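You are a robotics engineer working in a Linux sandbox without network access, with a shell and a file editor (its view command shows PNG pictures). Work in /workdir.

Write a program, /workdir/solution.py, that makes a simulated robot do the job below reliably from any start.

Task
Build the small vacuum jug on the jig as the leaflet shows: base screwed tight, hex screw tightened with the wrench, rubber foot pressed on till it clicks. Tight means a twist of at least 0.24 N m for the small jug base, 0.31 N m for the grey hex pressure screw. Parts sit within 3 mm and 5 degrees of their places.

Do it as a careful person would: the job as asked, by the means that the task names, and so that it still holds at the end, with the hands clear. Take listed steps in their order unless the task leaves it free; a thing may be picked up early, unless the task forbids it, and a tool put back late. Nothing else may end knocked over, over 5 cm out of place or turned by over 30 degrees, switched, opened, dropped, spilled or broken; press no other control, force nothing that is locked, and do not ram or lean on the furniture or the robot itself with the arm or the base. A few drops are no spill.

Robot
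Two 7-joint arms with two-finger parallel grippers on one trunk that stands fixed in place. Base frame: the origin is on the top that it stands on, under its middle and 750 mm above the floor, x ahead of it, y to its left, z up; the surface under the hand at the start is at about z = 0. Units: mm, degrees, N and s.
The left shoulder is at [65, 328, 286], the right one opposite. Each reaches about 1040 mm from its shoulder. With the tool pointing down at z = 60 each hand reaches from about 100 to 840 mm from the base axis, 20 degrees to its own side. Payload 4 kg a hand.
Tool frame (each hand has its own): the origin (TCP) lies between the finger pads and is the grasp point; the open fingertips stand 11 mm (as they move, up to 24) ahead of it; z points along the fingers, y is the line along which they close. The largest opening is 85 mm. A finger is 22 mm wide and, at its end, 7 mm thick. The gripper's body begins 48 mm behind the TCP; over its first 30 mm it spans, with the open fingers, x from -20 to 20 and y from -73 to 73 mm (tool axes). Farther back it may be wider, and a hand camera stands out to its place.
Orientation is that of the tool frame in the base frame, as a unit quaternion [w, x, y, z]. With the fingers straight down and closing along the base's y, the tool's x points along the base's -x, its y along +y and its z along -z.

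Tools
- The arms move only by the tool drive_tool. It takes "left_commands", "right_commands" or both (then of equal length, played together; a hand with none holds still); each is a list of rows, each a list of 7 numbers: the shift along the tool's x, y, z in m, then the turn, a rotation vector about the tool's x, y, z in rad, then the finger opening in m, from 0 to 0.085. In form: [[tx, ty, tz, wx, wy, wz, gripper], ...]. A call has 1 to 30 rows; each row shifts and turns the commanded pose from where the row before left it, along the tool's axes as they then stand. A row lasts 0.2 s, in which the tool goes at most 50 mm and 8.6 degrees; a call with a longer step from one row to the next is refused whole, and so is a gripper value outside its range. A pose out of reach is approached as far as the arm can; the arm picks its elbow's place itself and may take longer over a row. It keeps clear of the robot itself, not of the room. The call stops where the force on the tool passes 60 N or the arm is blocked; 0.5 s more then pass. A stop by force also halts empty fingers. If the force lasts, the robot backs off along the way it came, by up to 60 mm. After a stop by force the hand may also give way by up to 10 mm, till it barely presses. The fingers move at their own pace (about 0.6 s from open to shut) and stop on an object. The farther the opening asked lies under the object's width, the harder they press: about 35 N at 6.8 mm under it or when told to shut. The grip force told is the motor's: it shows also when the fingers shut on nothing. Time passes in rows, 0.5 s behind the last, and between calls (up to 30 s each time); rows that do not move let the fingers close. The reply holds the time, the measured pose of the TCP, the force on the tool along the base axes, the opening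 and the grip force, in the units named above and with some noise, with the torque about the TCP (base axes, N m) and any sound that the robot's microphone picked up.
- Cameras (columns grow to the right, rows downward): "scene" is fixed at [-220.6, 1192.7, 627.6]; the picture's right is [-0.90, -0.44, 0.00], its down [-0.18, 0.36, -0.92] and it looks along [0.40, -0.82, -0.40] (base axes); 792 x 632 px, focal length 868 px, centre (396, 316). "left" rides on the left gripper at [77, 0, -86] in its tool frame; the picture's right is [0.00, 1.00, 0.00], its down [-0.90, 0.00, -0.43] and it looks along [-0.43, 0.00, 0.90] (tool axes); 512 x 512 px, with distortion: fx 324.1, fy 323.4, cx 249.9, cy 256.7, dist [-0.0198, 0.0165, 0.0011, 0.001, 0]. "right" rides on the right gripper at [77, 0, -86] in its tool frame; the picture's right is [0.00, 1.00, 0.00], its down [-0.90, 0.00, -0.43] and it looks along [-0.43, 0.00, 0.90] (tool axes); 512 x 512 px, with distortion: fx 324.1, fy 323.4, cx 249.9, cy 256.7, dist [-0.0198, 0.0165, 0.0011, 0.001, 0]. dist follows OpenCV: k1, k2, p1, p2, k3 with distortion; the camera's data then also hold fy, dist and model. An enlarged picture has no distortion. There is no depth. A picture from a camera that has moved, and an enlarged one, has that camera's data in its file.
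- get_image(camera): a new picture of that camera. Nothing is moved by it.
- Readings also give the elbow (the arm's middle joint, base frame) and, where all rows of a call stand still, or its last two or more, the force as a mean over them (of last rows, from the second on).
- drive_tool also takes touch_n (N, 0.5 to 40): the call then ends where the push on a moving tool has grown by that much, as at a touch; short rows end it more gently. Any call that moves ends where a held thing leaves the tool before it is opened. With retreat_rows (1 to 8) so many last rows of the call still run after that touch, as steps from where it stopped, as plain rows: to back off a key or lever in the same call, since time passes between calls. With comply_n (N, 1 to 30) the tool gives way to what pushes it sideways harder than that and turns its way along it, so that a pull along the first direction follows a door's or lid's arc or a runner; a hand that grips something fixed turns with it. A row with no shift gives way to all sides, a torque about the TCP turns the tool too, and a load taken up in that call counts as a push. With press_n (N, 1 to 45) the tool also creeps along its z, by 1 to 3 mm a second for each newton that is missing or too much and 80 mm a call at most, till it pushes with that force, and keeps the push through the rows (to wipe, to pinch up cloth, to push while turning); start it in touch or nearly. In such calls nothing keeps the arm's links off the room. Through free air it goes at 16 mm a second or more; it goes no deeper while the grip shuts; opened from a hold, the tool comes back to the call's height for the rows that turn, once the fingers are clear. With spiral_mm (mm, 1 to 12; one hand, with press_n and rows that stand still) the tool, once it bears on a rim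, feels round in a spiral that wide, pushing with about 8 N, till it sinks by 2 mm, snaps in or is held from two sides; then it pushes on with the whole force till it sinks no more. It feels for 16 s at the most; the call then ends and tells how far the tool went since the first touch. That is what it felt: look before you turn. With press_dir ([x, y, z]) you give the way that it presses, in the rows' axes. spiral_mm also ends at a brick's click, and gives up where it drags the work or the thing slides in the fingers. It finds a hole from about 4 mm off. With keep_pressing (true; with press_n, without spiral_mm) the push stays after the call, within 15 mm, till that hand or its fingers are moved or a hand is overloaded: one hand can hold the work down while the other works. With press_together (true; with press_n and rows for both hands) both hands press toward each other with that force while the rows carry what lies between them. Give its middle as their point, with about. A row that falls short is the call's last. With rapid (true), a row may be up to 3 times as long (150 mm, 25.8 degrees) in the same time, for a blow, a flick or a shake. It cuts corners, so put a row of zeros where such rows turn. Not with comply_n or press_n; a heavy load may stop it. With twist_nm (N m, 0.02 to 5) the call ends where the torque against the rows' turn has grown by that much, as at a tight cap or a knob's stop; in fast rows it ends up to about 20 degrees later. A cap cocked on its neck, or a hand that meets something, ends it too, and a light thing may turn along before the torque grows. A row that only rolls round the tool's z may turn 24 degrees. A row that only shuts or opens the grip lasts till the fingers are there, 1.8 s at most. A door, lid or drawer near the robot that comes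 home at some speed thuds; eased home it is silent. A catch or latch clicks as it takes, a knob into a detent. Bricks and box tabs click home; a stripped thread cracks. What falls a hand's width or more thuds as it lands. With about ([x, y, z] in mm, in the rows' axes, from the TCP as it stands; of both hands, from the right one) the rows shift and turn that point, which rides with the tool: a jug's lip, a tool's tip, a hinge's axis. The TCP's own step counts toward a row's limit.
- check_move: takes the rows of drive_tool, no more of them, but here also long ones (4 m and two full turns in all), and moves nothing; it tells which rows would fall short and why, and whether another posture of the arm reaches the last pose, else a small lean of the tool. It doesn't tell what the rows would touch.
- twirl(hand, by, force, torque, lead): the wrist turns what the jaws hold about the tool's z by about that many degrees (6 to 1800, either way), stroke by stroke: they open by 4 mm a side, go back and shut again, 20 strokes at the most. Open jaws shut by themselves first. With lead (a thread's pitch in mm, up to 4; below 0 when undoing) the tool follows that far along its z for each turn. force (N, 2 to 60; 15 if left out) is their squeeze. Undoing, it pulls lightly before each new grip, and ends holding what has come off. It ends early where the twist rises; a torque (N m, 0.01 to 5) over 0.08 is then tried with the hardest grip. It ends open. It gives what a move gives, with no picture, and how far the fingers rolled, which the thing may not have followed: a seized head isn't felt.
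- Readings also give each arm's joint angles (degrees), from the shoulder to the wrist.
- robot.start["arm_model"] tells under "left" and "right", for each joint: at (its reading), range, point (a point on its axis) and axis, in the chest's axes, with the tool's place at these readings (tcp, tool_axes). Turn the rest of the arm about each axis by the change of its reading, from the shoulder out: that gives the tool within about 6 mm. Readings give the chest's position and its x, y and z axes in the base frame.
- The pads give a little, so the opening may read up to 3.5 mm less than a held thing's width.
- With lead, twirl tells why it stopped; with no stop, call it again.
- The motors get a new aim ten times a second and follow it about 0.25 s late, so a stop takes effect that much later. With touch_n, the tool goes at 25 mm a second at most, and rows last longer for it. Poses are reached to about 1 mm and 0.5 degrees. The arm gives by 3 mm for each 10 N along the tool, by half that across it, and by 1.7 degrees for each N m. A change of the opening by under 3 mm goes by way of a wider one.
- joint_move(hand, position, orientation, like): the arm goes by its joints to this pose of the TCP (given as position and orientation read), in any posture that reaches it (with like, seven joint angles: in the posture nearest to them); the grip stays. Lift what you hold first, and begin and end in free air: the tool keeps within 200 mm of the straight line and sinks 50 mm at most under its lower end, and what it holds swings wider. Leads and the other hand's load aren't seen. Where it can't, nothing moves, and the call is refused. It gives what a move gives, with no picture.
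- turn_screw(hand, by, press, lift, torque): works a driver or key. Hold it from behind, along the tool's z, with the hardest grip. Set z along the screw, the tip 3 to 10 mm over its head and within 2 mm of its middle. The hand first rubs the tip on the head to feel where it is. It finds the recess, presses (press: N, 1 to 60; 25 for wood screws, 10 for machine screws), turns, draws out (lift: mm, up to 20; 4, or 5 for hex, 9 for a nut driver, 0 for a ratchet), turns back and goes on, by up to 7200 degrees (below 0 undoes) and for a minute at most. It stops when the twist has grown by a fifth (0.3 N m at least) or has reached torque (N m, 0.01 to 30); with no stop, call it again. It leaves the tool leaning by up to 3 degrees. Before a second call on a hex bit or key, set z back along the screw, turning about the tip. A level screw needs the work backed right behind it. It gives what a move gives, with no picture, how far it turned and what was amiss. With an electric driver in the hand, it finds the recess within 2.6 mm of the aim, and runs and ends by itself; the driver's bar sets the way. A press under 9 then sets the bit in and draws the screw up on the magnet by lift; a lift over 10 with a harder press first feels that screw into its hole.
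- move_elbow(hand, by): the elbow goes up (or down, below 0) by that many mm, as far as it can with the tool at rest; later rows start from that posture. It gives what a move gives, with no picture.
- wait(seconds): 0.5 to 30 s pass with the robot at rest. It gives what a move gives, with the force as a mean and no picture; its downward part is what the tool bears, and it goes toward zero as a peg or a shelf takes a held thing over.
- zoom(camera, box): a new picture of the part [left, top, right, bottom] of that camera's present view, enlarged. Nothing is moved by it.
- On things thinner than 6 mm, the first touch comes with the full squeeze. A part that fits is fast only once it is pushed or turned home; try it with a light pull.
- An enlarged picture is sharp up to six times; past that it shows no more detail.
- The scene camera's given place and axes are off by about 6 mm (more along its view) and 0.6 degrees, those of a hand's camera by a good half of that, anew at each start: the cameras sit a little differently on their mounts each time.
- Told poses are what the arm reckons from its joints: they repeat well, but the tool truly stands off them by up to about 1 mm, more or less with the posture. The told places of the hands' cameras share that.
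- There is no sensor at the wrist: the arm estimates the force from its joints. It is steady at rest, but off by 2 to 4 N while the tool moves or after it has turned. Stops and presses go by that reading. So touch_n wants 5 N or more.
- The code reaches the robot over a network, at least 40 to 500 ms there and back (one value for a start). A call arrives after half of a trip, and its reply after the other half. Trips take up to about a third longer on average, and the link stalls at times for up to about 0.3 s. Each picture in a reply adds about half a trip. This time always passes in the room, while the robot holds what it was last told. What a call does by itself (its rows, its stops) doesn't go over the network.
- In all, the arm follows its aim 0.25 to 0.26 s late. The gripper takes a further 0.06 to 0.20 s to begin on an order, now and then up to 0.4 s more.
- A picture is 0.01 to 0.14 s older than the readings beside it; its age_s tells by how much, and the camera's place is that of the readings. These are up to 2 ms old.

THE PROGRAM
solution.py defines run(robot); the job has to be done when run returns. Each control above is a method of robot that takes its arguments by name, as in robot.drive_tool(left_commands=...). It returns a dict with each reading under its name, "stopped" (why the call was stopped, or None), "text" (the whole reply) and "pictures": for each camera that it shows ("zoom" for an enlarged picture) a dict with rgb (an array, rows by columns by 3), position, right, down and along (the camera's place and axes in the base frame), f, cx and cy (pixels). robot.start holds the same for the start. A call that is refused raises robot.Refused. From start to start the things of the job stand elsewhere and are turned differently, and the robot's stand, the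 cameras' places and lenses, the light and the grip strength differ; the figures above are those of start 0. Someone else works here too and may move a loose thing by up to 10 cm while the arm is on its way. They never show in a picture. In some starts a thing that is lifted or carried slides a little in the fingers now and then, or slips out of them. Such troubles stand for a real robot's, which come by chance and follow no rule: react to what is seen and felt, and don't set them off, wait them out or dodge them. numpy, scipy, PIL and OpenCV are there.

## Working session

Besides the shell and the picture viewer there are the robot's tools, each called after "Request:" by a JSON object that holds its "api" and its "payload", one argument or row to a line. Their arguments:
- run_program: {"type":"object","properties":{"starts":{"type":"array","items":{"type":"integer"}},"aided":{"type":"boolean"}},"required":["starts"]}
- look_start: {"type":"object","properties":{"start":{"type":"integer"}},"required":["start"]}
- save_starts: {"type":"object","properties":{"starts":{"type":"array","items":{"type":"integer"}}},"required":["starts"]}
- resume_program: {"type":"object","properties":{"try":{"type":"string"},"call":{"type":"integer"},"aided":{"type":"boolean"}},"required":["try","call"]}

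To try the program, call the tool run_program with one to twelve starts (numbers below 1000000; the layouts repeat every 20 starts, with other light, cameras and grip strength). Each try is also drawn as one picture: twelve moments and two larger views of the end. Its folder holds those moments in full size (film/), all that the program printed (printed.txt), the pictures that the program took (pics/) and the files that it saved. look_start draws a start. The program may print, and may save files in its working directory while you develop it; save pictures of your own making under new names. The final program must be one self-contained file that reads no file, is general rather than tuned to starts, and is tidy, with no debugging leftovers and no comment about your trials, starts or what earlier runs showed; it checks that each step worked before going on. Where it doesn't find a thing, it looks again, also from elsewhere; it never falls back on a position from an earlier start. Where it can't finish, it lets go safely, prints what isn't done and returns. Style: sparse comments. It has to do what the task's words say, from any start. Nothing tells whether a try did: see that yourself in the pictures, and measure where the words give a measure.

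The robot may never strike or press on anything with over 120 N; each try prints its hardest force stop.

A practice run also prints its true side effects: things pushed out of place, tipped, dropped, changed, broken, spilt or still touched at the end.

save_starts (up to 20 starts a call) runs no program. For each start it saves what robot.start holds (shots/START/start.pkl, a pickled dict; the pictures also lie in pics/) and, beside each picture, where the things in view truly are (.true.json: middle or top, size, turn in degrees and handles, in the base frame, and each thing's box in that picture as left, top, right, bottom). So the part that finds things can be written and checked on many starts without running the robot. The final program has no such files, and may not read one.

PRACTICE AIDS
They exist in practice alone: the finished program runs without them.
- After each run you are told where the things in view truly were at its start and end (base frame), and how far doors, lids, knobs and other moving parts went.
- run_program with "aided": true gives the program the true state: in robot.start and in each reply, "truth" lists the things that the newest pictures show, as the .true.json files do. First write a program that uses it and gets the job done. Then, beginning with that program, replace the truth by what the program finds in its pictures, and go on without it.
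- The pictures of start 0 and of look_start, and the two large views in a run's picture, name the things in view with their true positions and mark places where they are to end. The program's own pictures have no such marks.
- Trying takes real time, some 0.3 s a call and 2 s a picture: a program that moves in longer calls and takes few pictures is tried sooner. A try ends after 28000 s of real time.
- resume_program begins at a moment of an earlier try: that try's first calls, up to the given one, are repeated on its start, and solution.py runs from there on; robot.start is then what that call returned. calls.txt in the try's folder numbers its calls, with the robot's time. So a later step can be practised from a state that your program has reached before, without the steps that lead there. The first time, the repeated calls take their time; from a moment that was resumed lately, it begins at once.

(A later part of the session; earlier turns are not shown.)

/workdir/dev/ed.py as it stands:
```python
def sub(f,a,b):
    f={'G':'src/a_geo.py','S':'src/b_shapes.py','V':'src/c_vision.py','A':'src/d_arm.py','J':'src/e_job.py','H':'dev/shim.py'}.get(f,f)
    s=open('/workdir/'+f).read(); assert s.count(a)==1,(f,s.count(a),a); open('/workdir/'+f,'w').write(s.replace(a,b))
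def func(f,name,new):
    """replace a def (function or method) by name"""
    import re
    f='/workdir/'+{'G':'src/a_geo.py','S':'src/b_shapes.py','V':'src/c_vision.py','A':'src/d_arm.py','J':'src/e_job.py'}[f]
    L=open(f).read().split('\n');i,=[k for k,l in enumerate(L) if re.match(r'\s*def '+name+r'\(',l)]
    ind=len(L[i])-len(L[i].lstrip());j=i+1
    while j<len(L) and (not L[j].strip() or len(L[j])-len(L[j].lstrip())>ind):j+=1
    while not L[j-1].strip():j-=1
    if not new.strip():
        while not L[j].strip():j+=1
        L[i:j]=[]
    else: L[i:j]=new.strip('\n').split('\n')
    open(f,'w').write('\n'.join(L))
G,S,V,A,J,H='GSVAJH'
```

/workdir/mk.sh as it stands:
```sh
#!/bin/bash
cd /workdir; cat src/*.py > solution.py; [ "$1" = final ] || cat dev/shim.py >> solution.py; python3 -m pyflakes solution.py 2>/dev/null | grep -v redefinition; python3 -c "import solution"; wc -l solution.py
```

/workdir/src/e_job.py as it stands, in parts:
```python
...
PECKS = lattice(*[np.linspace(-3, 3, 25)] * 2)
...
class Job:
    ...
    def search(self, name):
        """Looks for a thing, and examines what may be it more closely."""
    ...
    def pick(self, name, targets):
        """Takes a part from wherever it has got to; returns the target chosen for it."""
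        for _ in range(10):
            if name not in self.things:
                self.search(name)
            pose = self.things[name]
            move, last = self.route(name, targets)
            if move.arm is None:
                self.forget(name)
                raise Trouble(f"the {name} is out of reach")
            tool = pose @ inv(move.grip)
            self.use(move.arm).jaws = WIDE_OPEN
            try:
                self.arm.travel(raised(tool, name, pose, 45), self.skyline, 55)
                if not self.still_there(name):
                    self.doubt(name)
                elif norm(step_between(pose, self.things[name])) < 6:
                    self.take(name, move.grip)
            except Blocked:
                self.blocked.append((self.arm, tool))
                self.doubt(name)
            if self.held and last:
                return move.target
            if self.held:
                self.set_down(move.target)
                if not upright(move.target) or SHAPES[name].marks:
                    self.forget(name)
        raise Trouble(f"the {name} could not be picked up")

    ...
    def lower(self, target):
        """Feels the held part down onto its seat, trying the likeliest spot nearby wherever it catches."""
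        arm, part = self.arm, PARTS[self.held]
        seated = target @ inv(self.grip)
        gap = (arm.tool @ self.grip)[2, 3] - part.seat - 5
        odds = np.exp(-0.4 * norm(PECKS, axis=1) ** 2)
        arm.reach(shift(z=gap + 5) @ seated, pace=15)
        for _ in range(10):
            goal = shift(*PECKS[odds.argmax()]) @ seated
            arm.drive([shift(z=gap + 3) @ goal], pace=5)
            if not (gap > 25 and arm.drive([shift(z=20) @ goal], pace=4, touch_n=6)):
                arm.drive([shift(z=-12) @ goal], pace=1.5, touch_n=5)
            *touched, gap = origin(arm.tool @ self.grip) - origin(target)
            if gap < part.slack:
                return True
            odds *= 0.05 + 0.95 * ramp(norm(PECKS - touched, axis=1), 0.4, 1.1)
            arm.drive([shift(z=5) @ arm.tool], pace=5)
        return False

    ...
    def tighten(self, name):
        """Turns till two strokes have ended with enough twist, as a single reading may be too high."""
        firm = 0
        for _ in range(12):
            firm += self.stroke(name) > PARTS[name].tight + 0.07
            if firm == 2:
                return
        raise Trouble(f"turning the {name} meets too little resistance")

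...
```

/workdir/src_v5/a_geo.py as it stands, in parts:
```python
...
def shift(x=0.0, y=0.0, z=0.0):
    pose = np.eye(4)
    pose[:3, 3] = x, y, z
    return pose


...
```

Request:
{"api": "run_program", "payload": {
  "starts": [317,320,312,322,252,253,254,255,256,257,258,259],
  "aided": true
}}

```text
start 317: the program ran to its end; ended at 1050 s after 552 calls; force stops 0; side effects: none; picture: runs/045_start317/film.png
truly, at the start (base frame, mm): small jug shell middle [81.0, 208.0, 53.0], turned -115.0 degrees; small seal ring middle [335.0, 536.0, 37.0], turned -90.0 degrees; small glass liner middle [297.0, 352.0, 66.0], turned -177.0 degrees; red rubber cushion middle [199.0, 418.0, 7.0], turned 48.0 degrees; small jug base middle [84.0, -163.0, 38.0], turned 14.0 degrees; grey hex pressure screw middle [98.0, 41.0, 11.0], turned 88.0 degrees; grey rubber foot middle [336.0, -216.0, 11.0], turned -43.0 degrees; bench socket wrench middle [406.0, 6.0, 36.0], turned -92.0 degrees; leaflet middle [558.0, 238.0, 133.0], turned -90.0 degrees; box of rubber feet middle [595.0, -270.0, 35.0], turned -94.0 degrees; box of cushions middle [605.0, 660.0, 30.0], turned -85.0 degrees
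truly, at the end (base frame, mm): small jug shell middle [275.0, 202.0, 63.0], turned -92.0 degrees; small seal ring middle [275.0, 190.0, 26.0], turned -161.0 degrees; small glass liner middle [275.0, 190.0, 95.0], turned 138.0 degrees; small jug base middle [274.0, 190.0, 144.0], turned 31.0 degrees; grey rubber foot middle [274.0, 189.0, 185.0], turned -3.0 degrees
Trying again: the base has shifted in the fingers.
The jug is built.
elbow 492 cpu 59 ['h1', 'slide base [ 2 -1  0 -1]', 'moved base 9', 'search base', 'slide wrench [0 0 7 0]', 'slide wrench [0 0 5 0]'] b12 b0 b72 b82 s4 w10 w16 w14 w23 w49 w125

start 320: the program ran to its end; ended at 1090 s after 555 calls; force stops 0; side effects: none; picture: runs/045_start320/film.png
truly, at the start (base frame, mm): small jug shell middle [295.0, 240.0, 53.0], turned 17.0 degrees; small seal ring middle [385.0, 486.0, 37.0], turned -90.0 degrees; small glass liner middle [378.0, 275.0, 29.0], turned -174.0 degrees; red rubber cushion middle [485.0, 370.0, 7.0], turned 145.0 degrees; small jug base middle [294.0, -4.0, 38.0], turned -98.0 degrees; grey hex pressure screw middle [272.0, -89.0, 11.0], turned 160.0 degrees; grey rubber foot middle [397.0, -298.0, 11.0], turned -42.0 degrees; bench socket wrench middle [448.0, -107.0, 36.0], turned -91.0 degrees; leaflet middle [593.0, 79.0, 133.0], turned -89.0 degrees; box of rubber feet middle [645.0, -320.0, 35.0], turned -94.0 degrees
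truly, at the end (base frame, mm): small jug shell middle [324.0, 152.0, 63.0], turned -92.0 degrees; small seal ring middle [324.0, 140.0, 26.0], turned -147.0 degrees; small glass liner middle [324.0, 140.0, 95.0], turned 136.0 degrees; red rubber cushion middle [325.0, 140.0, 159.0], turned 99.0 degrees; small jug base middle [324.0, 140.0, 144.0], turned -81.0 degrees; grey rubber foot middle [324.0, 140.0, 185.0], turned 17.0 degrees
The jug is built.
elbow 481 cpu 117 ['h0', 'via liner 90>90', 'search liner', 'via liner 90>0', 'slide liner [ -2  -1   0 -90]'] b5 b4 b76 b58 s-2 w9 w13 w0 w35 w31 w68 w110

start 312: the program ran to its end; ended at 1289 s after 543 calls; force stops 0; side effects: none; picture: runs/045_start312/film.png
truly, at the start (base frame, mm): small seal ring middle [385.0, 286.0, 37.0], turned -90.0 degrees; small glass liner middle [259.0, 386.0, 66.0], turned -67.0 degrees; red rubber cushion middle [375.0, 71.0, 7.0], turned -90.0 degrees; small jug base middle [208.0, -164.0, 38.0], turned 158.0 degrees; grey hex pressure screw middle [431.0, -87.0, 11.0], turned -21.0 degrees; grey rubber foot middle [185.0, -360.0, 11.0], turned 117.0 degrees; bench socket wrench middle [401.0, -297.0, 36.0], turned -69.0 degrees; leaflet middle [595.0, -34.0, 133.0], turned -90.0 degrees; box of cushions middle [655.0, 410.0, 30.0], turned -85.0 degrees
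truly, at the end (base frame, mm): small jug shell middle [314.0, -44.0, 130.0], turned -100.0 degrees; small seal ring middle [325.0, -60.0, 102.0], turned -142.0 degrees; small glass liner middle [299.0, -52.0, 167.0], turned -88.0 degrees; red rubber cushion middle [275.0, -46.0, 227.0], turned -118.0 degrees; small jug base middle [283.0, -48.0, 212.0], turned 170.0 degrees; grey hex pressure screw middle [431.0, -87.0, 11.0], turned -21.0 degrees; grey rubber foot middle [185.0, -360.0, 11.0], turned 117.0 degrees; bench socket wrench middle [401.0, -297.0, 36.0], turned -69.0 degrees
Trying again: the base has shifted in the fingers.
Trying again: the base is nowhere to be seen.
Trying again: the base is nowhere to be seen.
Trying again: the base is nowhere to be seen.
Stopped: the base is nowhere to be seen. Not done: base on the shell, base screwed tight, screw in the base, screw started, wrench on the screw, screw tightened, wrench off the screw, screw checked, foot on the base, foot pressed home, wrench put back.
elbow 553 cpu 204 ['h-0', 'slide ring [ 1  0 -3 -1]', 'slide base [ 0  1 14  2]', 'slide base [12 -1 -2 19]', 'slide base [-16 -22  21  -1]']

start 322: the program ran to its end; ended at 1157 s after 530 calls; force stops 0; side effects: none; picture: runs/045_start322/film.png
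truly, at the start (base frame, mm): small jug shell middle [235.0, 137.0, 53.0], turned 23.0 degrees; small seal ring middle [385.0, 386.0, 37.0], turned -90.0 degrees; small glass liner middle [273.0, 329.0, 66.0], turned 13.0 degrees; red rubber cushion middle [487.0, 422.0, 7.0], turned -5.0 degrees; small jug base middle [307.0, -104.0, 38.0], turned -171.0 degrees; grey hex pressure screw middle [393.0, -67.0, 11.0], turned 4.0 degrees; grey rubber foot middle [142.0, -252.0, 11.0], turned -100.0 degrees; bench socket wrench middle [407.0, -263.0, 36.0], turned -70.0 degrees; leaflet middle [563.0, 112.0, 133.0], turned -96.0 degrees; box of rubber feet middle [645.0, -420.0, 35.0], turned -94.0 degrees
truly, at the end (base frame, mm): small jug shell middle [324.0, 52.0, 63.0], turned -92.0 degrees; small seal ring middle [325.0, 40.0, 26.0], turned -151.0 degrees; small glass liner middle [325.0, 40.0, 95.0], turned -8.0 degrees; red rubber cushion middle [325.0, 39.0, 159.0], turned 100.0 degrees; small jug base middle [324.0, 40.0, 144.0], turned -172.0 degrees; grey hex pressure screw middle [324.0, 40.0, 178.0], turned -87.0 degrees; grey rubber foot middle [324.0, 40.0, 185.0], turned -120.0 degrees; bench socket wrench middle [406.0, -262.0, 36.0], turned -70.0 degrees
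Trying again: a part slipped out of the fingers.
The jug is built.
elbow 473 cpu 107 ['h-1', 'slide cushion [ -7 -87 192 180]', 'search cushion', 'via cushion 180>180', 'search cushion', 'via cushion 180>90', 'slide cushion [-3  0  3 -1]', 'search cushion', 'via cushion 90>0', 'slide cushion [  2   0  -3 -64]', 'slide wrench [-1 -2 25  0]', 'slide foot [1 0 2 4]'] b0 b3 b67 b79 s0 w-3 w-3 w2 w56 w60

start 252: the program ran to its end; ended at 1048 s after 495 calls; force stops 0; side effects: none; picture: runs/045_start252/film.png
truly, at the start (base frame, mm): small jug shell middle [120.0, 129.0, 53.0], turned -157.0 degrees; small seal ring middle [385.0, 286.0, 37.0], turned -90.0 degrees; small glass liner middle [259.0, 386.0, 66.0], turned -67.0 degrees; red rubber cushion middle [375.0, 71.0, 7.0], turned -90.0 degrees; small jug base middle [208.0, -164.0, 38.0], turned 158.0 degrees; grey hex pressure screw middle [431.0, -87.0, 11.0], turned -21.0 degrees; grey rubber foot middle [185.0, -360.0, 11.0], turned 117.0 degrees; bench socket wrench middle [401.0, -297.0, 36.0], turned -69.0 degrees; leaflet middle [595.0, -34.0, 133.0], turned -90.0 degrees; box of cushions middle [655.0, 410.0, 30.0], turned -85.0 degrees
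truly, at the end (base frame, mm): small jug shell middle [324.0, -48.0, 63.0], turned -92.0 degrees; small seal ring middle [325.0, -60.0, 26.0], turned -144.0 degrees; small glass liner middle [325.0, -60.0, 95.0], turned -90.0 degrees; red rubber cushion middle [325.0, -61.0, 159.0], turned -115.0 degrees; small jug base middle [324.0, -60.0, 144.0], turned 178.0 degrees; grey hex pressure screw middle [324.0, -60.0, 178.0], turned -106.0 degrees; grey rubber foot middle [324.0, -60.0, 185.0], turned 98.0 degrees; bench socket wrench middle [400.0, -296.0, 36.0], turned -69.0 degrees
Trying again: the ring has shifted in the fingers.
The jug is built.
elbow 507 cpu 52 ['h0', 'slide ring [  0   0 -43   0]', 'moved ring 14', 'search ring', 'slide wrench [0 0 4 0]', 'slide foot [ 1  0 -3  3]'] b3 b-3 b81 b59 s-3 w-1 w0 w4 w68 w74

start 253: the program ran to its end; ended at 941 s after 487 calls; force stops 0; side effects: none; picture: runs/045_start253/film.png
truly, at the start (base frame, mm): small jug shell middle [284.0, 225.0, 53.0], turned -130.0 degrees; small seal ring middle [385.0, 386.0, 37.0], turned -90.0 degrees; small glass liner middle [490.0, 288.0, 66.0], turned 18.0 degrees; red rubber cushion middle [186.0, 83.0, 7.0], turned -58.0 degrees; small jug base middle [177.0, -37.0, 38.0], turned 84.0 degrees; grey hex pressure screw middle [364.0, -260.0, 11.0], turned 87.0 degrees; grey rubber foot middle [161.0, -336.0, 11.0], turned 120.0 degrees; bench socket wrench middle [412.0, -114.0, 36.0], turned -111.0 degrees; leaflet middle [597.0, -12.0, 133.0], turned -86.0 degrees
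truly, at the end (base frame, mm): small jug shell middle [324.0, 52.0, 63.0], turned -92.0 degrees; small seal ring middle [324.0, 40.0, 26.0], turned -109.0 degrees; small glass liner middle [324.0, 40.0, 95.0], turned -30.0 degrees; red rubber cushion middle [324.0, 40.0, 159.0], turned -50.0 degrees; small jug base middle [324.0, 40.0, 144.0], turned 100.0 degrees; grey rubber foot middle [324.0, 40.0, 185.0], turned 79.0 degrees
The jug is built.
elbow 504 cpu 45 ['slide shell [3 0 1 1]', 'h2'] b13 b5 b25 b63 b45 s-1 w5 w-1 w9 w16 w45 w88

start 254: the program ran to its end; ended at 962 s after 500 calls; force stops 0; side effects: none; picture: runs/045_start254/film.png
truly, at the start (base frame, mm): small jug shell middle [387.0, 94.0, 53.0], turned 65.0 degrees; small seal ring middle [335.0, 436.0, 37.0], turned -90.0 degrees; small glass liner middle [186.0, 308.0, 66.0], turned -149.0 degrees; red rubber cushion middle [174.0, 221.0, 7.0], turned 153.0 degrees; small jug base middle [223.0, -162.0, 38.0], turned -162.0 degrees; grey hex pressure screw middle [147.0, -206.0, 11.0], turned 97.0 degrees; grey rubber foot middle [287.0, -323.0, 11.0], turned 99.0 degrees; leaflet middle [555.0, 110.0, 133.0], turned -91.0 degrees; bench socket wrench middle [341.0, -89.0, 36.0], turned -107.0 degrees; box of rubber feet middle [595.0, -370.0, 35.0], turned -94.0 degrees
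truly, at the end (base frame, mm): small jug shell middle [274.0, 102.0, 63.0], turned -92.0 degrees; small seal ring middle [274.0, 90.0, 26.0], turned -154.0 degrees; small jug base middle [274.0, 90.0, 144.0], turned -137.0 degrees; grey rubber foot middle [274.0, 90.0, 185.0], turned 99.0 degrees
Trying again: the base has shifted in the fingers.
The jug is built.
elbow 502 cpu 56 ['h-0', 'slide base [ 0  2 14  4]', 'search base'] b2 b6 b47 b85 s5 w0 w-2 w0 w55 w73

start 255: the program ran to its end; ended at 1017 s after 444 calls; force stops 0; side effects: none; picture: runs/045_start255/film.png
truly, at the start (base frame, mm): small jug shell middle [414.0, 43.0, 53.0], turned -129.0 degrees; small seal ring middle [385.0, 286.0, 37.0], turned -90.0 degrees; small glass liner middle [136.0, 218.0, 66.0], turned 100.0 degrees; red rubber cushion middle [507.0, 209.0, 7.0], turned -171.0 degrees; small jug base middle [193.0, -364.0, 38.0], turned -25.0 degrees; grey hex pressure screw middle [289.0, -178.0, 11.0], turned -13.0 degrees; grey rubber foot middle [225.0, -267.0, 11.0], turned -9.0 degrees; leaflet middle [619.0, -60.0, 133.0], turned -90.0 degrees; bench socket wrench middle [470.0, -186.0, 36.0], turned -85.0 degrees
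truly, at the end (base frame, mm): small jug shell middle [325.0, -49.0, 63.0], turned -92.0 degrees; red rubber cushion middle [325.0, -60.0, 159.0], turned 141.0 degrees; small jug base middle [324.0, -60.0, 144.0], turned -47.0 degrees; grey rubber foot middle [324.0, -60.0, 185.0], turned 12.0 degrees
The jug is built.
elbow 468 cpu 48 ['h0'] b2 b9 b26 b75 b92 s3 w-2 w-2 w10 w68 w72

start 256: the program ran to its end; ended at 1085 s after 543 calls; force stops 0; side effects: none; picture: runs/045_start256/film.png
truly, at the start (base frame, mm): small jug shell middle [266.0, 101.0, 53.0], turned -39.0 degrees; small seal ring middle [385.0, 286.0, 37.0], turned -90.0 degrees; small glass liner middle [236.0, 269.0, 66.0], turned -144.0 degrees; red rubber cushion middle [431.0, 88.0, 7.0], turned -49.0 degrees; small jug base middle [158.0, -235.0, 38.0], turned -96.0 degrees; grey hex pressure screw middle [450.0, -47.0, 11.0], turned 115.0 degrees; grey rubber foot middle [414.0, -219.0, 11.0], turned 69.0 degrees; leaflet middle [595.0, -55.0, 133.0], turned -92.0 degrees; bench socket wrench middle [298.0, -312.0, 36.0], turned -75.0 degrees
truly, at the end (base frame, mm): small jug shell middle [324.0, -48.0, 63.0], turned -92.0 degrees; small seal ring middle [324.0, -60.0, 26.0], turned -140.0 degrees; red rubber cushion middle [325.0, -61.0, 159.0], turned -79.0 degrees; small jug base middle [324.0, -60.0, 144.0], turned -75.0 degrees; grey hex pressure screw middle [324.0, -60.0, 178.0], turned 14.0 degrees; grey rubber foot middle [324.0, -60.0, 185.0], turned 109.0 degrees; bench socket wrench middle [300.0, -312.0, 36.0], turned -75.0 degrees
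Trying again: a part slipped out of the fingers.
The jug is built.
elbow 497 cpu 72 ['slide shell [ 2  1 -3  3]', 'slide shell [ 0  0 -3  1]', 'h2', 'search ring', 'moved base 85', 'search base', 'slide wrench [0 0 3 0]', 'slide wrench [-12  18 218   4]', 'search wrench'] b7 b5 b42 b78 s3 w6 w6 w2 w30 w76 w116

start 257: the program ran to its end; ended at 1087 s after 489 calls; force stops 0; side effects: none; picture: runs/045_start257/film.png
truly, at the start (base frame, mm): small jug shell middle [81.0, 208.0, 53.0], turned -115.0 degrees; small seal ring middle [335.0, 536.0, 37.0], turned -90.0 degrees; small glass liner middle [297.0, 352.0, 66.0], turned -177.0 degrees; red rubber cushion middle [199.0, 418.0, 7.0], turned 48.0 degrees; small jug base middle [84.0, -163.0, 38.0], turned 14.0 degrees; grey hex pressure screw middle [98.0, 41.0, 11.0], turned 88.0 degrees; grey rubber foot middle [336.0, -216.0, 11.0], turned -43.0 degrees; bench socket wrench middle [406.0, 6.0, 36.0], turned -92.0 degrees; leaflet middle [558.0, 238.0, 133.0], turned -90.0 degrees
truly, at the end (base frame, mm): small jug shell middle [274.0, 202.0, 63.0], turned -92.0 degrees; small seal ring middle [274.0, 190.0, 26.0], turned -152.0 degrees; small glass liner middle [274.0, 190.0, 95.0], turned 140.0 degrees; red rubber cushion middle [274.0, 190.0, 159.0], turned -17.0 degrees; small jug base middle [274.0, 190.0, 144.0], turned 52.0 degrees; grey rubber foot middle [274.0, 190.0, 185.0], turned -3.0 degrees
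The jug is built.
elbow 496 cpu 71 ['moved shell 6', 'moved shell 58', 'moved shell 36', 'search shell', 'h-0'] b1 b0 b71 b69 s14 w-4 w6 w10 w34 w97 w127

start 258: the program ran to its end; ended at 922 s after 453 calls; force stops 0; side effects: none; picture: runs/045_start258/film.png
truly, at the start (base frame, mm): small jug shell middle [321.0, 221.0, 53.0], turned -140.0 degrees; small seal ring middle [285.0, 486.0, 37.0], turned -90.0 degrees; small glass liner middle [187.0, 286.0, 66.0], turned -157.0 degrees; small jug base middle [118.0, 4.0, 38.0], turned 171.0 degrees; grey hex pressure screw middle [19.0, -84.0, 11.0], turned -160.0 degrees; grey rubber foot middle [321.0, -328.0, 11.0], turned -28.0 degrees; bench socket wrench middle [354.0, -123.0, 36.0], turned -72.0 degrees; leaflet middle [519.0, 140.0, 133.0], turned -90.0 degrees; box of cushions middle [555.0, 610.0, 30.0], turned -85.0 degrees
truly, at the end (base frame, mm): small jug shell middle [224.0, 152.0, 63.0], turned -92.0 degrees; small seal ring middle [224.0, 140.0, 26.0], turned -154.0 degrees; small jug base middle [224.0, 140.0, 144.0], turned 146.0 degrees; grey rubber foot middle [224.0, 140.0, 185.0], turned -7.0 degrees; box of cushions middle [555.0, 610.0, 30.0], turned -85.0 degrees; box of rubber feet middle [545.0, -320.0, 35.0], turned -94.0 degrees
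The jug is built.
elbow 493 cpu 46 ['h2'] b10 b0 b32 b83 s-8 w-6 w0 w-5 w43 w47

start 259: the program ran to its end; ended at 1401 s after 646 calls; force stops 0; side effects: none; picture: runs/045_start259/film.png
truly, at the start (base frame, mm): small jug shell middle [339.0, 152.0, 53.0], turned 105.0 degrees; small seal ring middle [335.0, 336.0, 37.0], turned -90.0 degrees; small glass liner middle [67.0, 201.0, 66.0], turned -100.0 degrees; red rubber cushion middle [249.0, 407.0, 7.0], turned -111.0 degrees; small jug base middle [122.0, 76.0, 38.0], turned 174.0 degrees; grey hex pressure screw middle [368.0, -34.0, 11.0], turned 175.0 degrees; grey rubber foot middle [254.0, -246.0, 11.0], turned 117.0 degrees; leaflet middle [559.0, -48.0, 133.0], turned -93.0 degrees; bench socket wrench middle [384.0, -253.0, 36.0], turned -98.0 degrees
truly, at the end (base frame, mm): small jug shell middle [274.0, 1.0, 63.0], turned -92.0 degrees; small seal ring middle [275.0, -11.0, 26.0], turned -158.0 degrees; red rubber cushion middle [275.0, -10.0, 159.0], turned -140.0 degrees; small jug base middle [274.0, -10.0, 144.0], turned 155.0 degrees; grey hex pressure screw middle [274.0, -10.0, 178.0], turned 154.0 degrees; grey rubber foot middle [274.0, -10.0, 185.0], turned 137.0 degrees; bench socket wrench middle [384.0, -249.0, 36.0], turned -97.0 degrees; box of rubber feet middle [595.0, -470.0, 35.0], turned -94.0 degrees
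Trying again: a part slipped out of the fingers.
The jug is built.
elbow 447 cpu 88 ['h-2', 'slide wrench [  3  58 115  95]', 'search wrench', 'via wrench 95>95', 'search wrench', 'via wrench 95>0', 'moved wrench 4', 'slide wrench [  1  -2   1 -68]', 'slide wrench [0 2 6 1]'] b9 b4 b2 b2 b4 b17 b74 b85 s2 w18 w2 w5 w15 w66 w57
```

```bash
cd /workdir && sed -n '/plan base/,$p' runs/045_start312/log.txt | cut -c1-210 | head -40; echo; sed -n '/plan base/,/stroke/p' runs/045_start317/log.txt | cut -c1-210 | head -14; echo;  sed -n '/plan base/,/stroke/p' runs/045_start254/log.txt | cut -c1-210 | head -10; grep "stroke base" runs/045_start259/log.txt | cut -c1-150
```

```text
[146 351s]   plan base 2.7 left pick [-73.3 514.6  75.4  -1.7   0.0] place [-55.8 471.1 187.4   0.9   0.0] [324.5 -59.9 112.0] y20.0 t0
[150 361s]  sight base True 0.32 [ 207.0 -165.1    0.0] y0.0 t0 d [-1.1 -2.3  0.0  0.0] Tbas[208, -164, 38] y158 t0 z0 z# 31
[153 368s]  took base op 51.6 [ 54  45 -33  88  27  56 -20] Tbas[206, -164, 63] y158 t0 z25
[153 368s] picked base op 51.6 gf 25.3 [ 54  45 -33  88  27  56 -20]
[154 371s]  SLIDE base [-0.4  1.0 13.9  2.0] tool [ 205.6 -164.9  266.7]
[156 373s] inhand base [291.3  -8.1 197.5] y20.4 t1 [4, 4, 4, 4, 6, 23, 23, 22, 21] used [ -1.6   0.4 -11.7  -0.8   0.0] Tbas[290, -8, 221] y179 t2 z182 z# 32
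[157 373s] sight shell True 0.35 [324.1 -61.1  10.0] y-0.6 t0 d [-0.5 -0.1  0.0 -0.3] Tshe[325, -49, 63] y-91 t0 z10 z# 33
[161 385s]   ! ['r14: touch'] [324.9, -58.8, 202.8] F [0.8, 0.6, 1.0] Mz -0.23 op 51.3 Tbas[324, -59, 151] y179 t2 z112
[164 389s]   ! ['r5: touch'] [325.1, -58.8, 202.2] F [1.3, 0.5, -1.6] Mz 0.08 op 51.3 Tbas[325, -59, 150] y179 t1 z112
[167 393s]   ! ['r6: touch'] [323.9, -59.6, 202.4] F [0.7, 0.2, 0.6] Mz -0.15 op 51.3 Tbas[324, -59, 150] y179 t1 z112
[170 397s]   ! ['r6: touch'] [324.5, -59.5, 202.5] F [0.1, 0.1, 0.6] Mz -0.07 op 51.3 Tbas[324, -59, 150] y180 t1 z112
[173 402s]   ! ['r6: touch'] [324.5, -59.9, 202.4] F [0.3, 0.1, -0.2] Mz 0.02 op 51.3 Tbas[324, -60, 150] y180 t1 z112
[176 406s]   ! ['r7: touch'] [324.3, -59.3, 202.2] F [0.4, -0.8, 0.9] Mz -0.07 op 51.3 Tbas[324, -59, 150] y180 t1 z112
[179 410s]   ! ['r6: touch'] [323.9, -59.4, 202.4] F [0.4, -0.3, -0.1] Mz 0.1 op 51.3 Tbas[324, -59, 150] y180 t1 z112
[182 414s]   ! ['r6: touch'] [323.6, -58.9, 202.6] F [0.5, -1.7, 0.8] Mz 0.02 op 51.3 Tbas[324, -59, 150] y-180 t1 z112
[185 418s]   ! ['r6: touch'] [324.3, -58.2, 202.3] F [-0.3, 0.4, 0.5] Mz -0.04 op 51.3 Tbas[324, -58, 150] y180 t1 z112
[188 423s]   ! ['r6: touch'] [323.9, -58.3, 202.3] F [0.6, -1.2, 0.0] Mz -0.03 op 51.3 Tbas[324, -58, 150] y180 t1 z112
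[189 424s] lowered base False [-0.7  0.8  7.3] Tbas[323, -58, 154] y180 t1 z116
[191 426s]   SLIDE base [12.1 -0.7 -1.7 19.0] tool [291.5  -6.1 284.8]
[192 426s] inhand FAIL base [3, 3, 4, 5, 5, 5, 5, 4, 4] Tbas[298, -16, 234] y-178 t22 z181 z# 34
[193 429s]     SLIDE base [-16.3 -21.8  21.1  -1.0] tool [265.8 -63.1 282.9]
[193 429s]     ! ['r4: the held thing left the tool'] [265.8, -63.1, 282.9] F [-0.6, -0.5, -1.7] Mz 0.12 op 41.3 Tbas[283, -48, 212] y170 t20 z163
[193 429s]    EXC drive  Lost('a part slipped out of the fingers') 
[193 429s]   EXC reach  Lost('a part slipped out of the fingers') 
[193 429s]  EXC set_down  Lost('a part slipped out of the fingers') 
[195 432s] freed
[203 448s]   spot base 340 None ['2t102', '2t102', '2t102', '2t102'] Tbas[283, -48, 212] y170 t20 z163 # 9
[237 518s]   spot base inf [262.3 -72.8  41.0] y-176.7 t102 ['2t102', '2t0', '1t102', '1t180'] Tbas[283, -48, 212] y170 t20 z163 # 10
[243 538s]   spot base 35 None ['1t102', '1t102', '0t102', '0t102'] Tbas[283, -48, 212] y170 t20 z163 # 11
[279 617s]   spot base inf [ 532.8 -124.6    0.0] y0.0 t0 ['2t0', '1t0', '1t0', '1t102'] Tbas[283, -48, 212] y170 t20 z163 # 12
[287 656s]   spot base 35 None ['1t0', '1t0', '1t0', '1t102'] Tbas[283, -48, 212] y170 t20 z163 # 13
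[287 656s]  EXC search ('base',) Trouble('the base is nowhere to be seen') 
[287 656s] EXC pick ('base',) Trouble('the base is nowhere to be seen') 
[287 656s] freed
[293 667s]   spot base 340 None ['2t102', '2t102', '2t102', '1t102'] Tbas[283, -48, 212] y170 t20 z163 # 14
[322 733s]   spot base inf None ['2t102', '2t0', '1t102', '1t102'] Tbas[283, -48, 212] y170 t20 z163 # 15
[359 816s]   spot base inf [ 532.1 -124.2    0.0] y0.0 t0 ['3t0', '2t0', '1t0', '1t102'] Tbas[283, -48, 212] y170 t20 z163 # 16
[367 854s]   spot base 35 None ['1t0', '1t0', '1t0', '1t102'] Tbas[283, -48, 212] y170 t20 z163 # 17
[367 854s]  EXC search ('base',) Trouble('the base is nowhere to be seen') 
[367 854s] EXC pick ('base',) Trouble('the base is nowhere to be seen') 

[144 303s]   plan base 4.2 left pick [-87.0 493.5  75.4  12.0   0.0] place [-33.0 256.4 187.4  -1.9   0.0] [275.0 190.3 112.0] y40.1 t0
[148 313s]  sight base True 0.39 [  84.2 -163.8    0.0] y0.0 t0 d [-1.9 -1.0  0.0  0.0] Tbas[84, -163, 38] y14 t0 z0 z# 31
[151 319s]  took base op 52.1 [ 69  42 -30  93  24  52 -33] Tbas[81, -163, 48] y14 t5 z7
[151 319s] picked base op 52.1 gf 22.8 [ 69  42 -30  93  24  52 -33]
[153 325s]   SLIDE base [ 2.3 -1.2 -0.1 -1.0] tool [225.4 226.3 272.0]
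[154 325s] inhand FAIL base [2, 2, 3, 1, 5, 7, 16, 15, 15] Tbas[225, 224, 220] y50 t4 z180 z# 32
[157 339s]    ! ['r14: touch'] [83.9, -163.3, 92.0] F [-0.1, 1.0, 0.7] Mz -0.21 op 52.1 Tbas[81, -165, 40] y10 t5 z0
[158 341s]    ! ['r5: touch'] [83.4, -164.4, 92.1] F [0.3, -0.2, 0.8] Mz 0.22 op 52.1 Tbas[81, -165, 40] y10 t5 z0
[160 344s]    MOVED base [ 8.0  3.0 -4.0] Tbas[82, -165, 38] y8 t0 z0 tool [  83.4 -164.3   92.0]
[160 344s]  set [  84.2 -163.8    0.0] y0.0 t0 ['Tbas[82, -165, 38] y8 t0 z0']
[160 344s] freed
[170 363s]   spot base 340 [  82.2 -163.7    0.0] y0.0 t0 ['26t0', '13t102', '13t102', '13t102'] Tbas[82, -165, 38] y8 t0 z0 # 9
[176 375s]   spot base 35 [  81.8 -163.5    0.0] y0.0 t0 ['11t0', '4t102', '4t102', '3t102'] Tbas[82, -165, 38] y8 t0 z0 # 10
[176 375s]   plan base 4.3 left pick [-87.5 494.0  75.4  27.5   0.0] place [-33.0 256.4 187.4  -6.9   0.0] [275.0 190.3 112.0] y20.1 t0

[138 287s]   plan base 2.9 left pick [-71.6 519.0  75.4  -3.4   0.0] place [-48.2 323.0 187.4  -6.7   0.0] [275.5  89.4 112.0] y20.1 t0
[145 308s]  sight base True 0.34 [ 223.5 -163.8    0.0] y0.0 t0 d [ 0.0 -1.2  0.0  0.0] Tbas[223, -162, 38] y-162 t0 z0 z# 31
[148 314s]  took base op 52.1 [ 54  44 -30  87  25  55 -16] Tbas[224, -162, 63] y-161 t0 z25
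[148 314s] picked base op 52.1 gf 24.6 [ 54  44 -30  87  25  55 -16]
[149 316s]  SLIDE base [-0.3  2.3 14.1  4.0] tool [ 223.3 -163.5  267.6]
[151 319s] inhand FAIL base [6, 8, 6, 2, 8, 8, 16, 16, 14] Tbas[240, 141, 220] y-136 t2 z181 z# 32
[155 333s]    ! ['r14: touch'] [223.4, -163.5, 90.9] F [-0.1, -0.2, 1.0] Mz 0.09 op 51.3 Tbas[221, -163, 39] y-156 t3 z-1
[156 335s]    ! ['r5: touch'] [223.8, -164.5, 90.7] F [0.0, 0.6, 0.3] Mz -0.05 op 51.3 Tbas[221, -163, 39] y-156 t2 z-1
[158 337s]  set [ 223.5 -163.8    0.0] y0.0 t0 ['Tbas[222, -163, 38] y-155 t0 z0']
[158 337s] freed
[186 434s] stroke base 0.1 [0.64, 0.63, 0.63, 0.52, 0.53, 0.55] Tbas[274, -10, 148] y2 t0 z111 
[216 481s] stroke base 0.04 [0.54, 0.54, 0.53, 0.49, 0.47, 0.53] Tbas[274, -10, 147] y-162 t0 z109 
[246 527s] stroke base 0.03 [0.48, 0.49, 0.47, 0.45, 0.45, 0.45] Tbas[274, -10, 146] y64 t0 z108 
[260 556s] stroke base 0.03 [0.61, 0.62, 0.61, 0.58, 0.58, 0.6] Tbas[274, -10, 145] y-34 t0 z108 
[274 584s] stroke base 0.04 [0.53, 0.55, 0.53, 0.5, 0.5, 0.49] Tbas[274, -10, 144] y-119 t0 z107 
[288 612s] stroke base 0.17 [0.48, 0.45, 0.46, 0.31, 0.29, 0.27] Tbas[274, -10, 144] y175 t0 z106 
[306 641s] stroke base 0.75 [0.88, 0.86, 0.84, 0.13, 0.09, 0.12] Tbas[274, -10, 144] y155 t0 z106 
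[320 665s] stroke base 0.85 [0.93, 0.94, 0.94, 0.07, 0.09, 0.09] Tbas[274, -10, 144] y155 t0 z106 
```

```bash
cd /workdir && python3 - <<'EOF'
import sys;sys.path.insert(0,'dev')
from ed import *
sub(J,'''        for _ in range(10):
            goal = shift(*PECKS[odds.argmax()]) @ seated''','''        for count in range(10):
            goal = shift(*PECKS[odds.argmax()]) @ seated''')
sub(J,'''            if gap < part.slack:
''','''            # A small gap that stays may only mean that the part has slid in the fingers.
            if gap < part.slack + 0.4 * count:
''')
sub(J,'''        for _ in range(12):
            firm''','''        for _ in range(20):
            firm''')
EOF
./mk.sh; python3 - <<'EOF'
import glob,re,collections
C=collections.defaultdict(list)
for f in sorted(glob.glob('/workdir/runs/03[2348]_*/log.txt')+glob.glob('/workdir/runs/045_*/log.txt')):
    n=0
    for l in open(f):
        if ' inhand ' in l:n=0
        if 'touch' in l:n+=1
        m=re.search(r'lowered (\w+) (\w+)',l)
        if m:C[m[1]].append(n if m[2]=='True' else -n)
for k,v in C.items():print(k,sorted(collections.Counter(v).items()))
EOF
```

```text
1496 solution.py
shell [(-10, 2), (1, 48)]
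ring [(0, 35)]
liner [(1, 46), (2, 1)]
cushion [(1, 46), (2, 1)]
base [(-10, 1), (1, 45), (2, 1)]
screw [(1, 45), (9, 1)]
wrench [(-10, 1), (1, 18), (2, 11), (3, 7), (4, 4), (5, 2), (6, 2), (7, 2)]
foot [(1, 43), (2, 1)]
```

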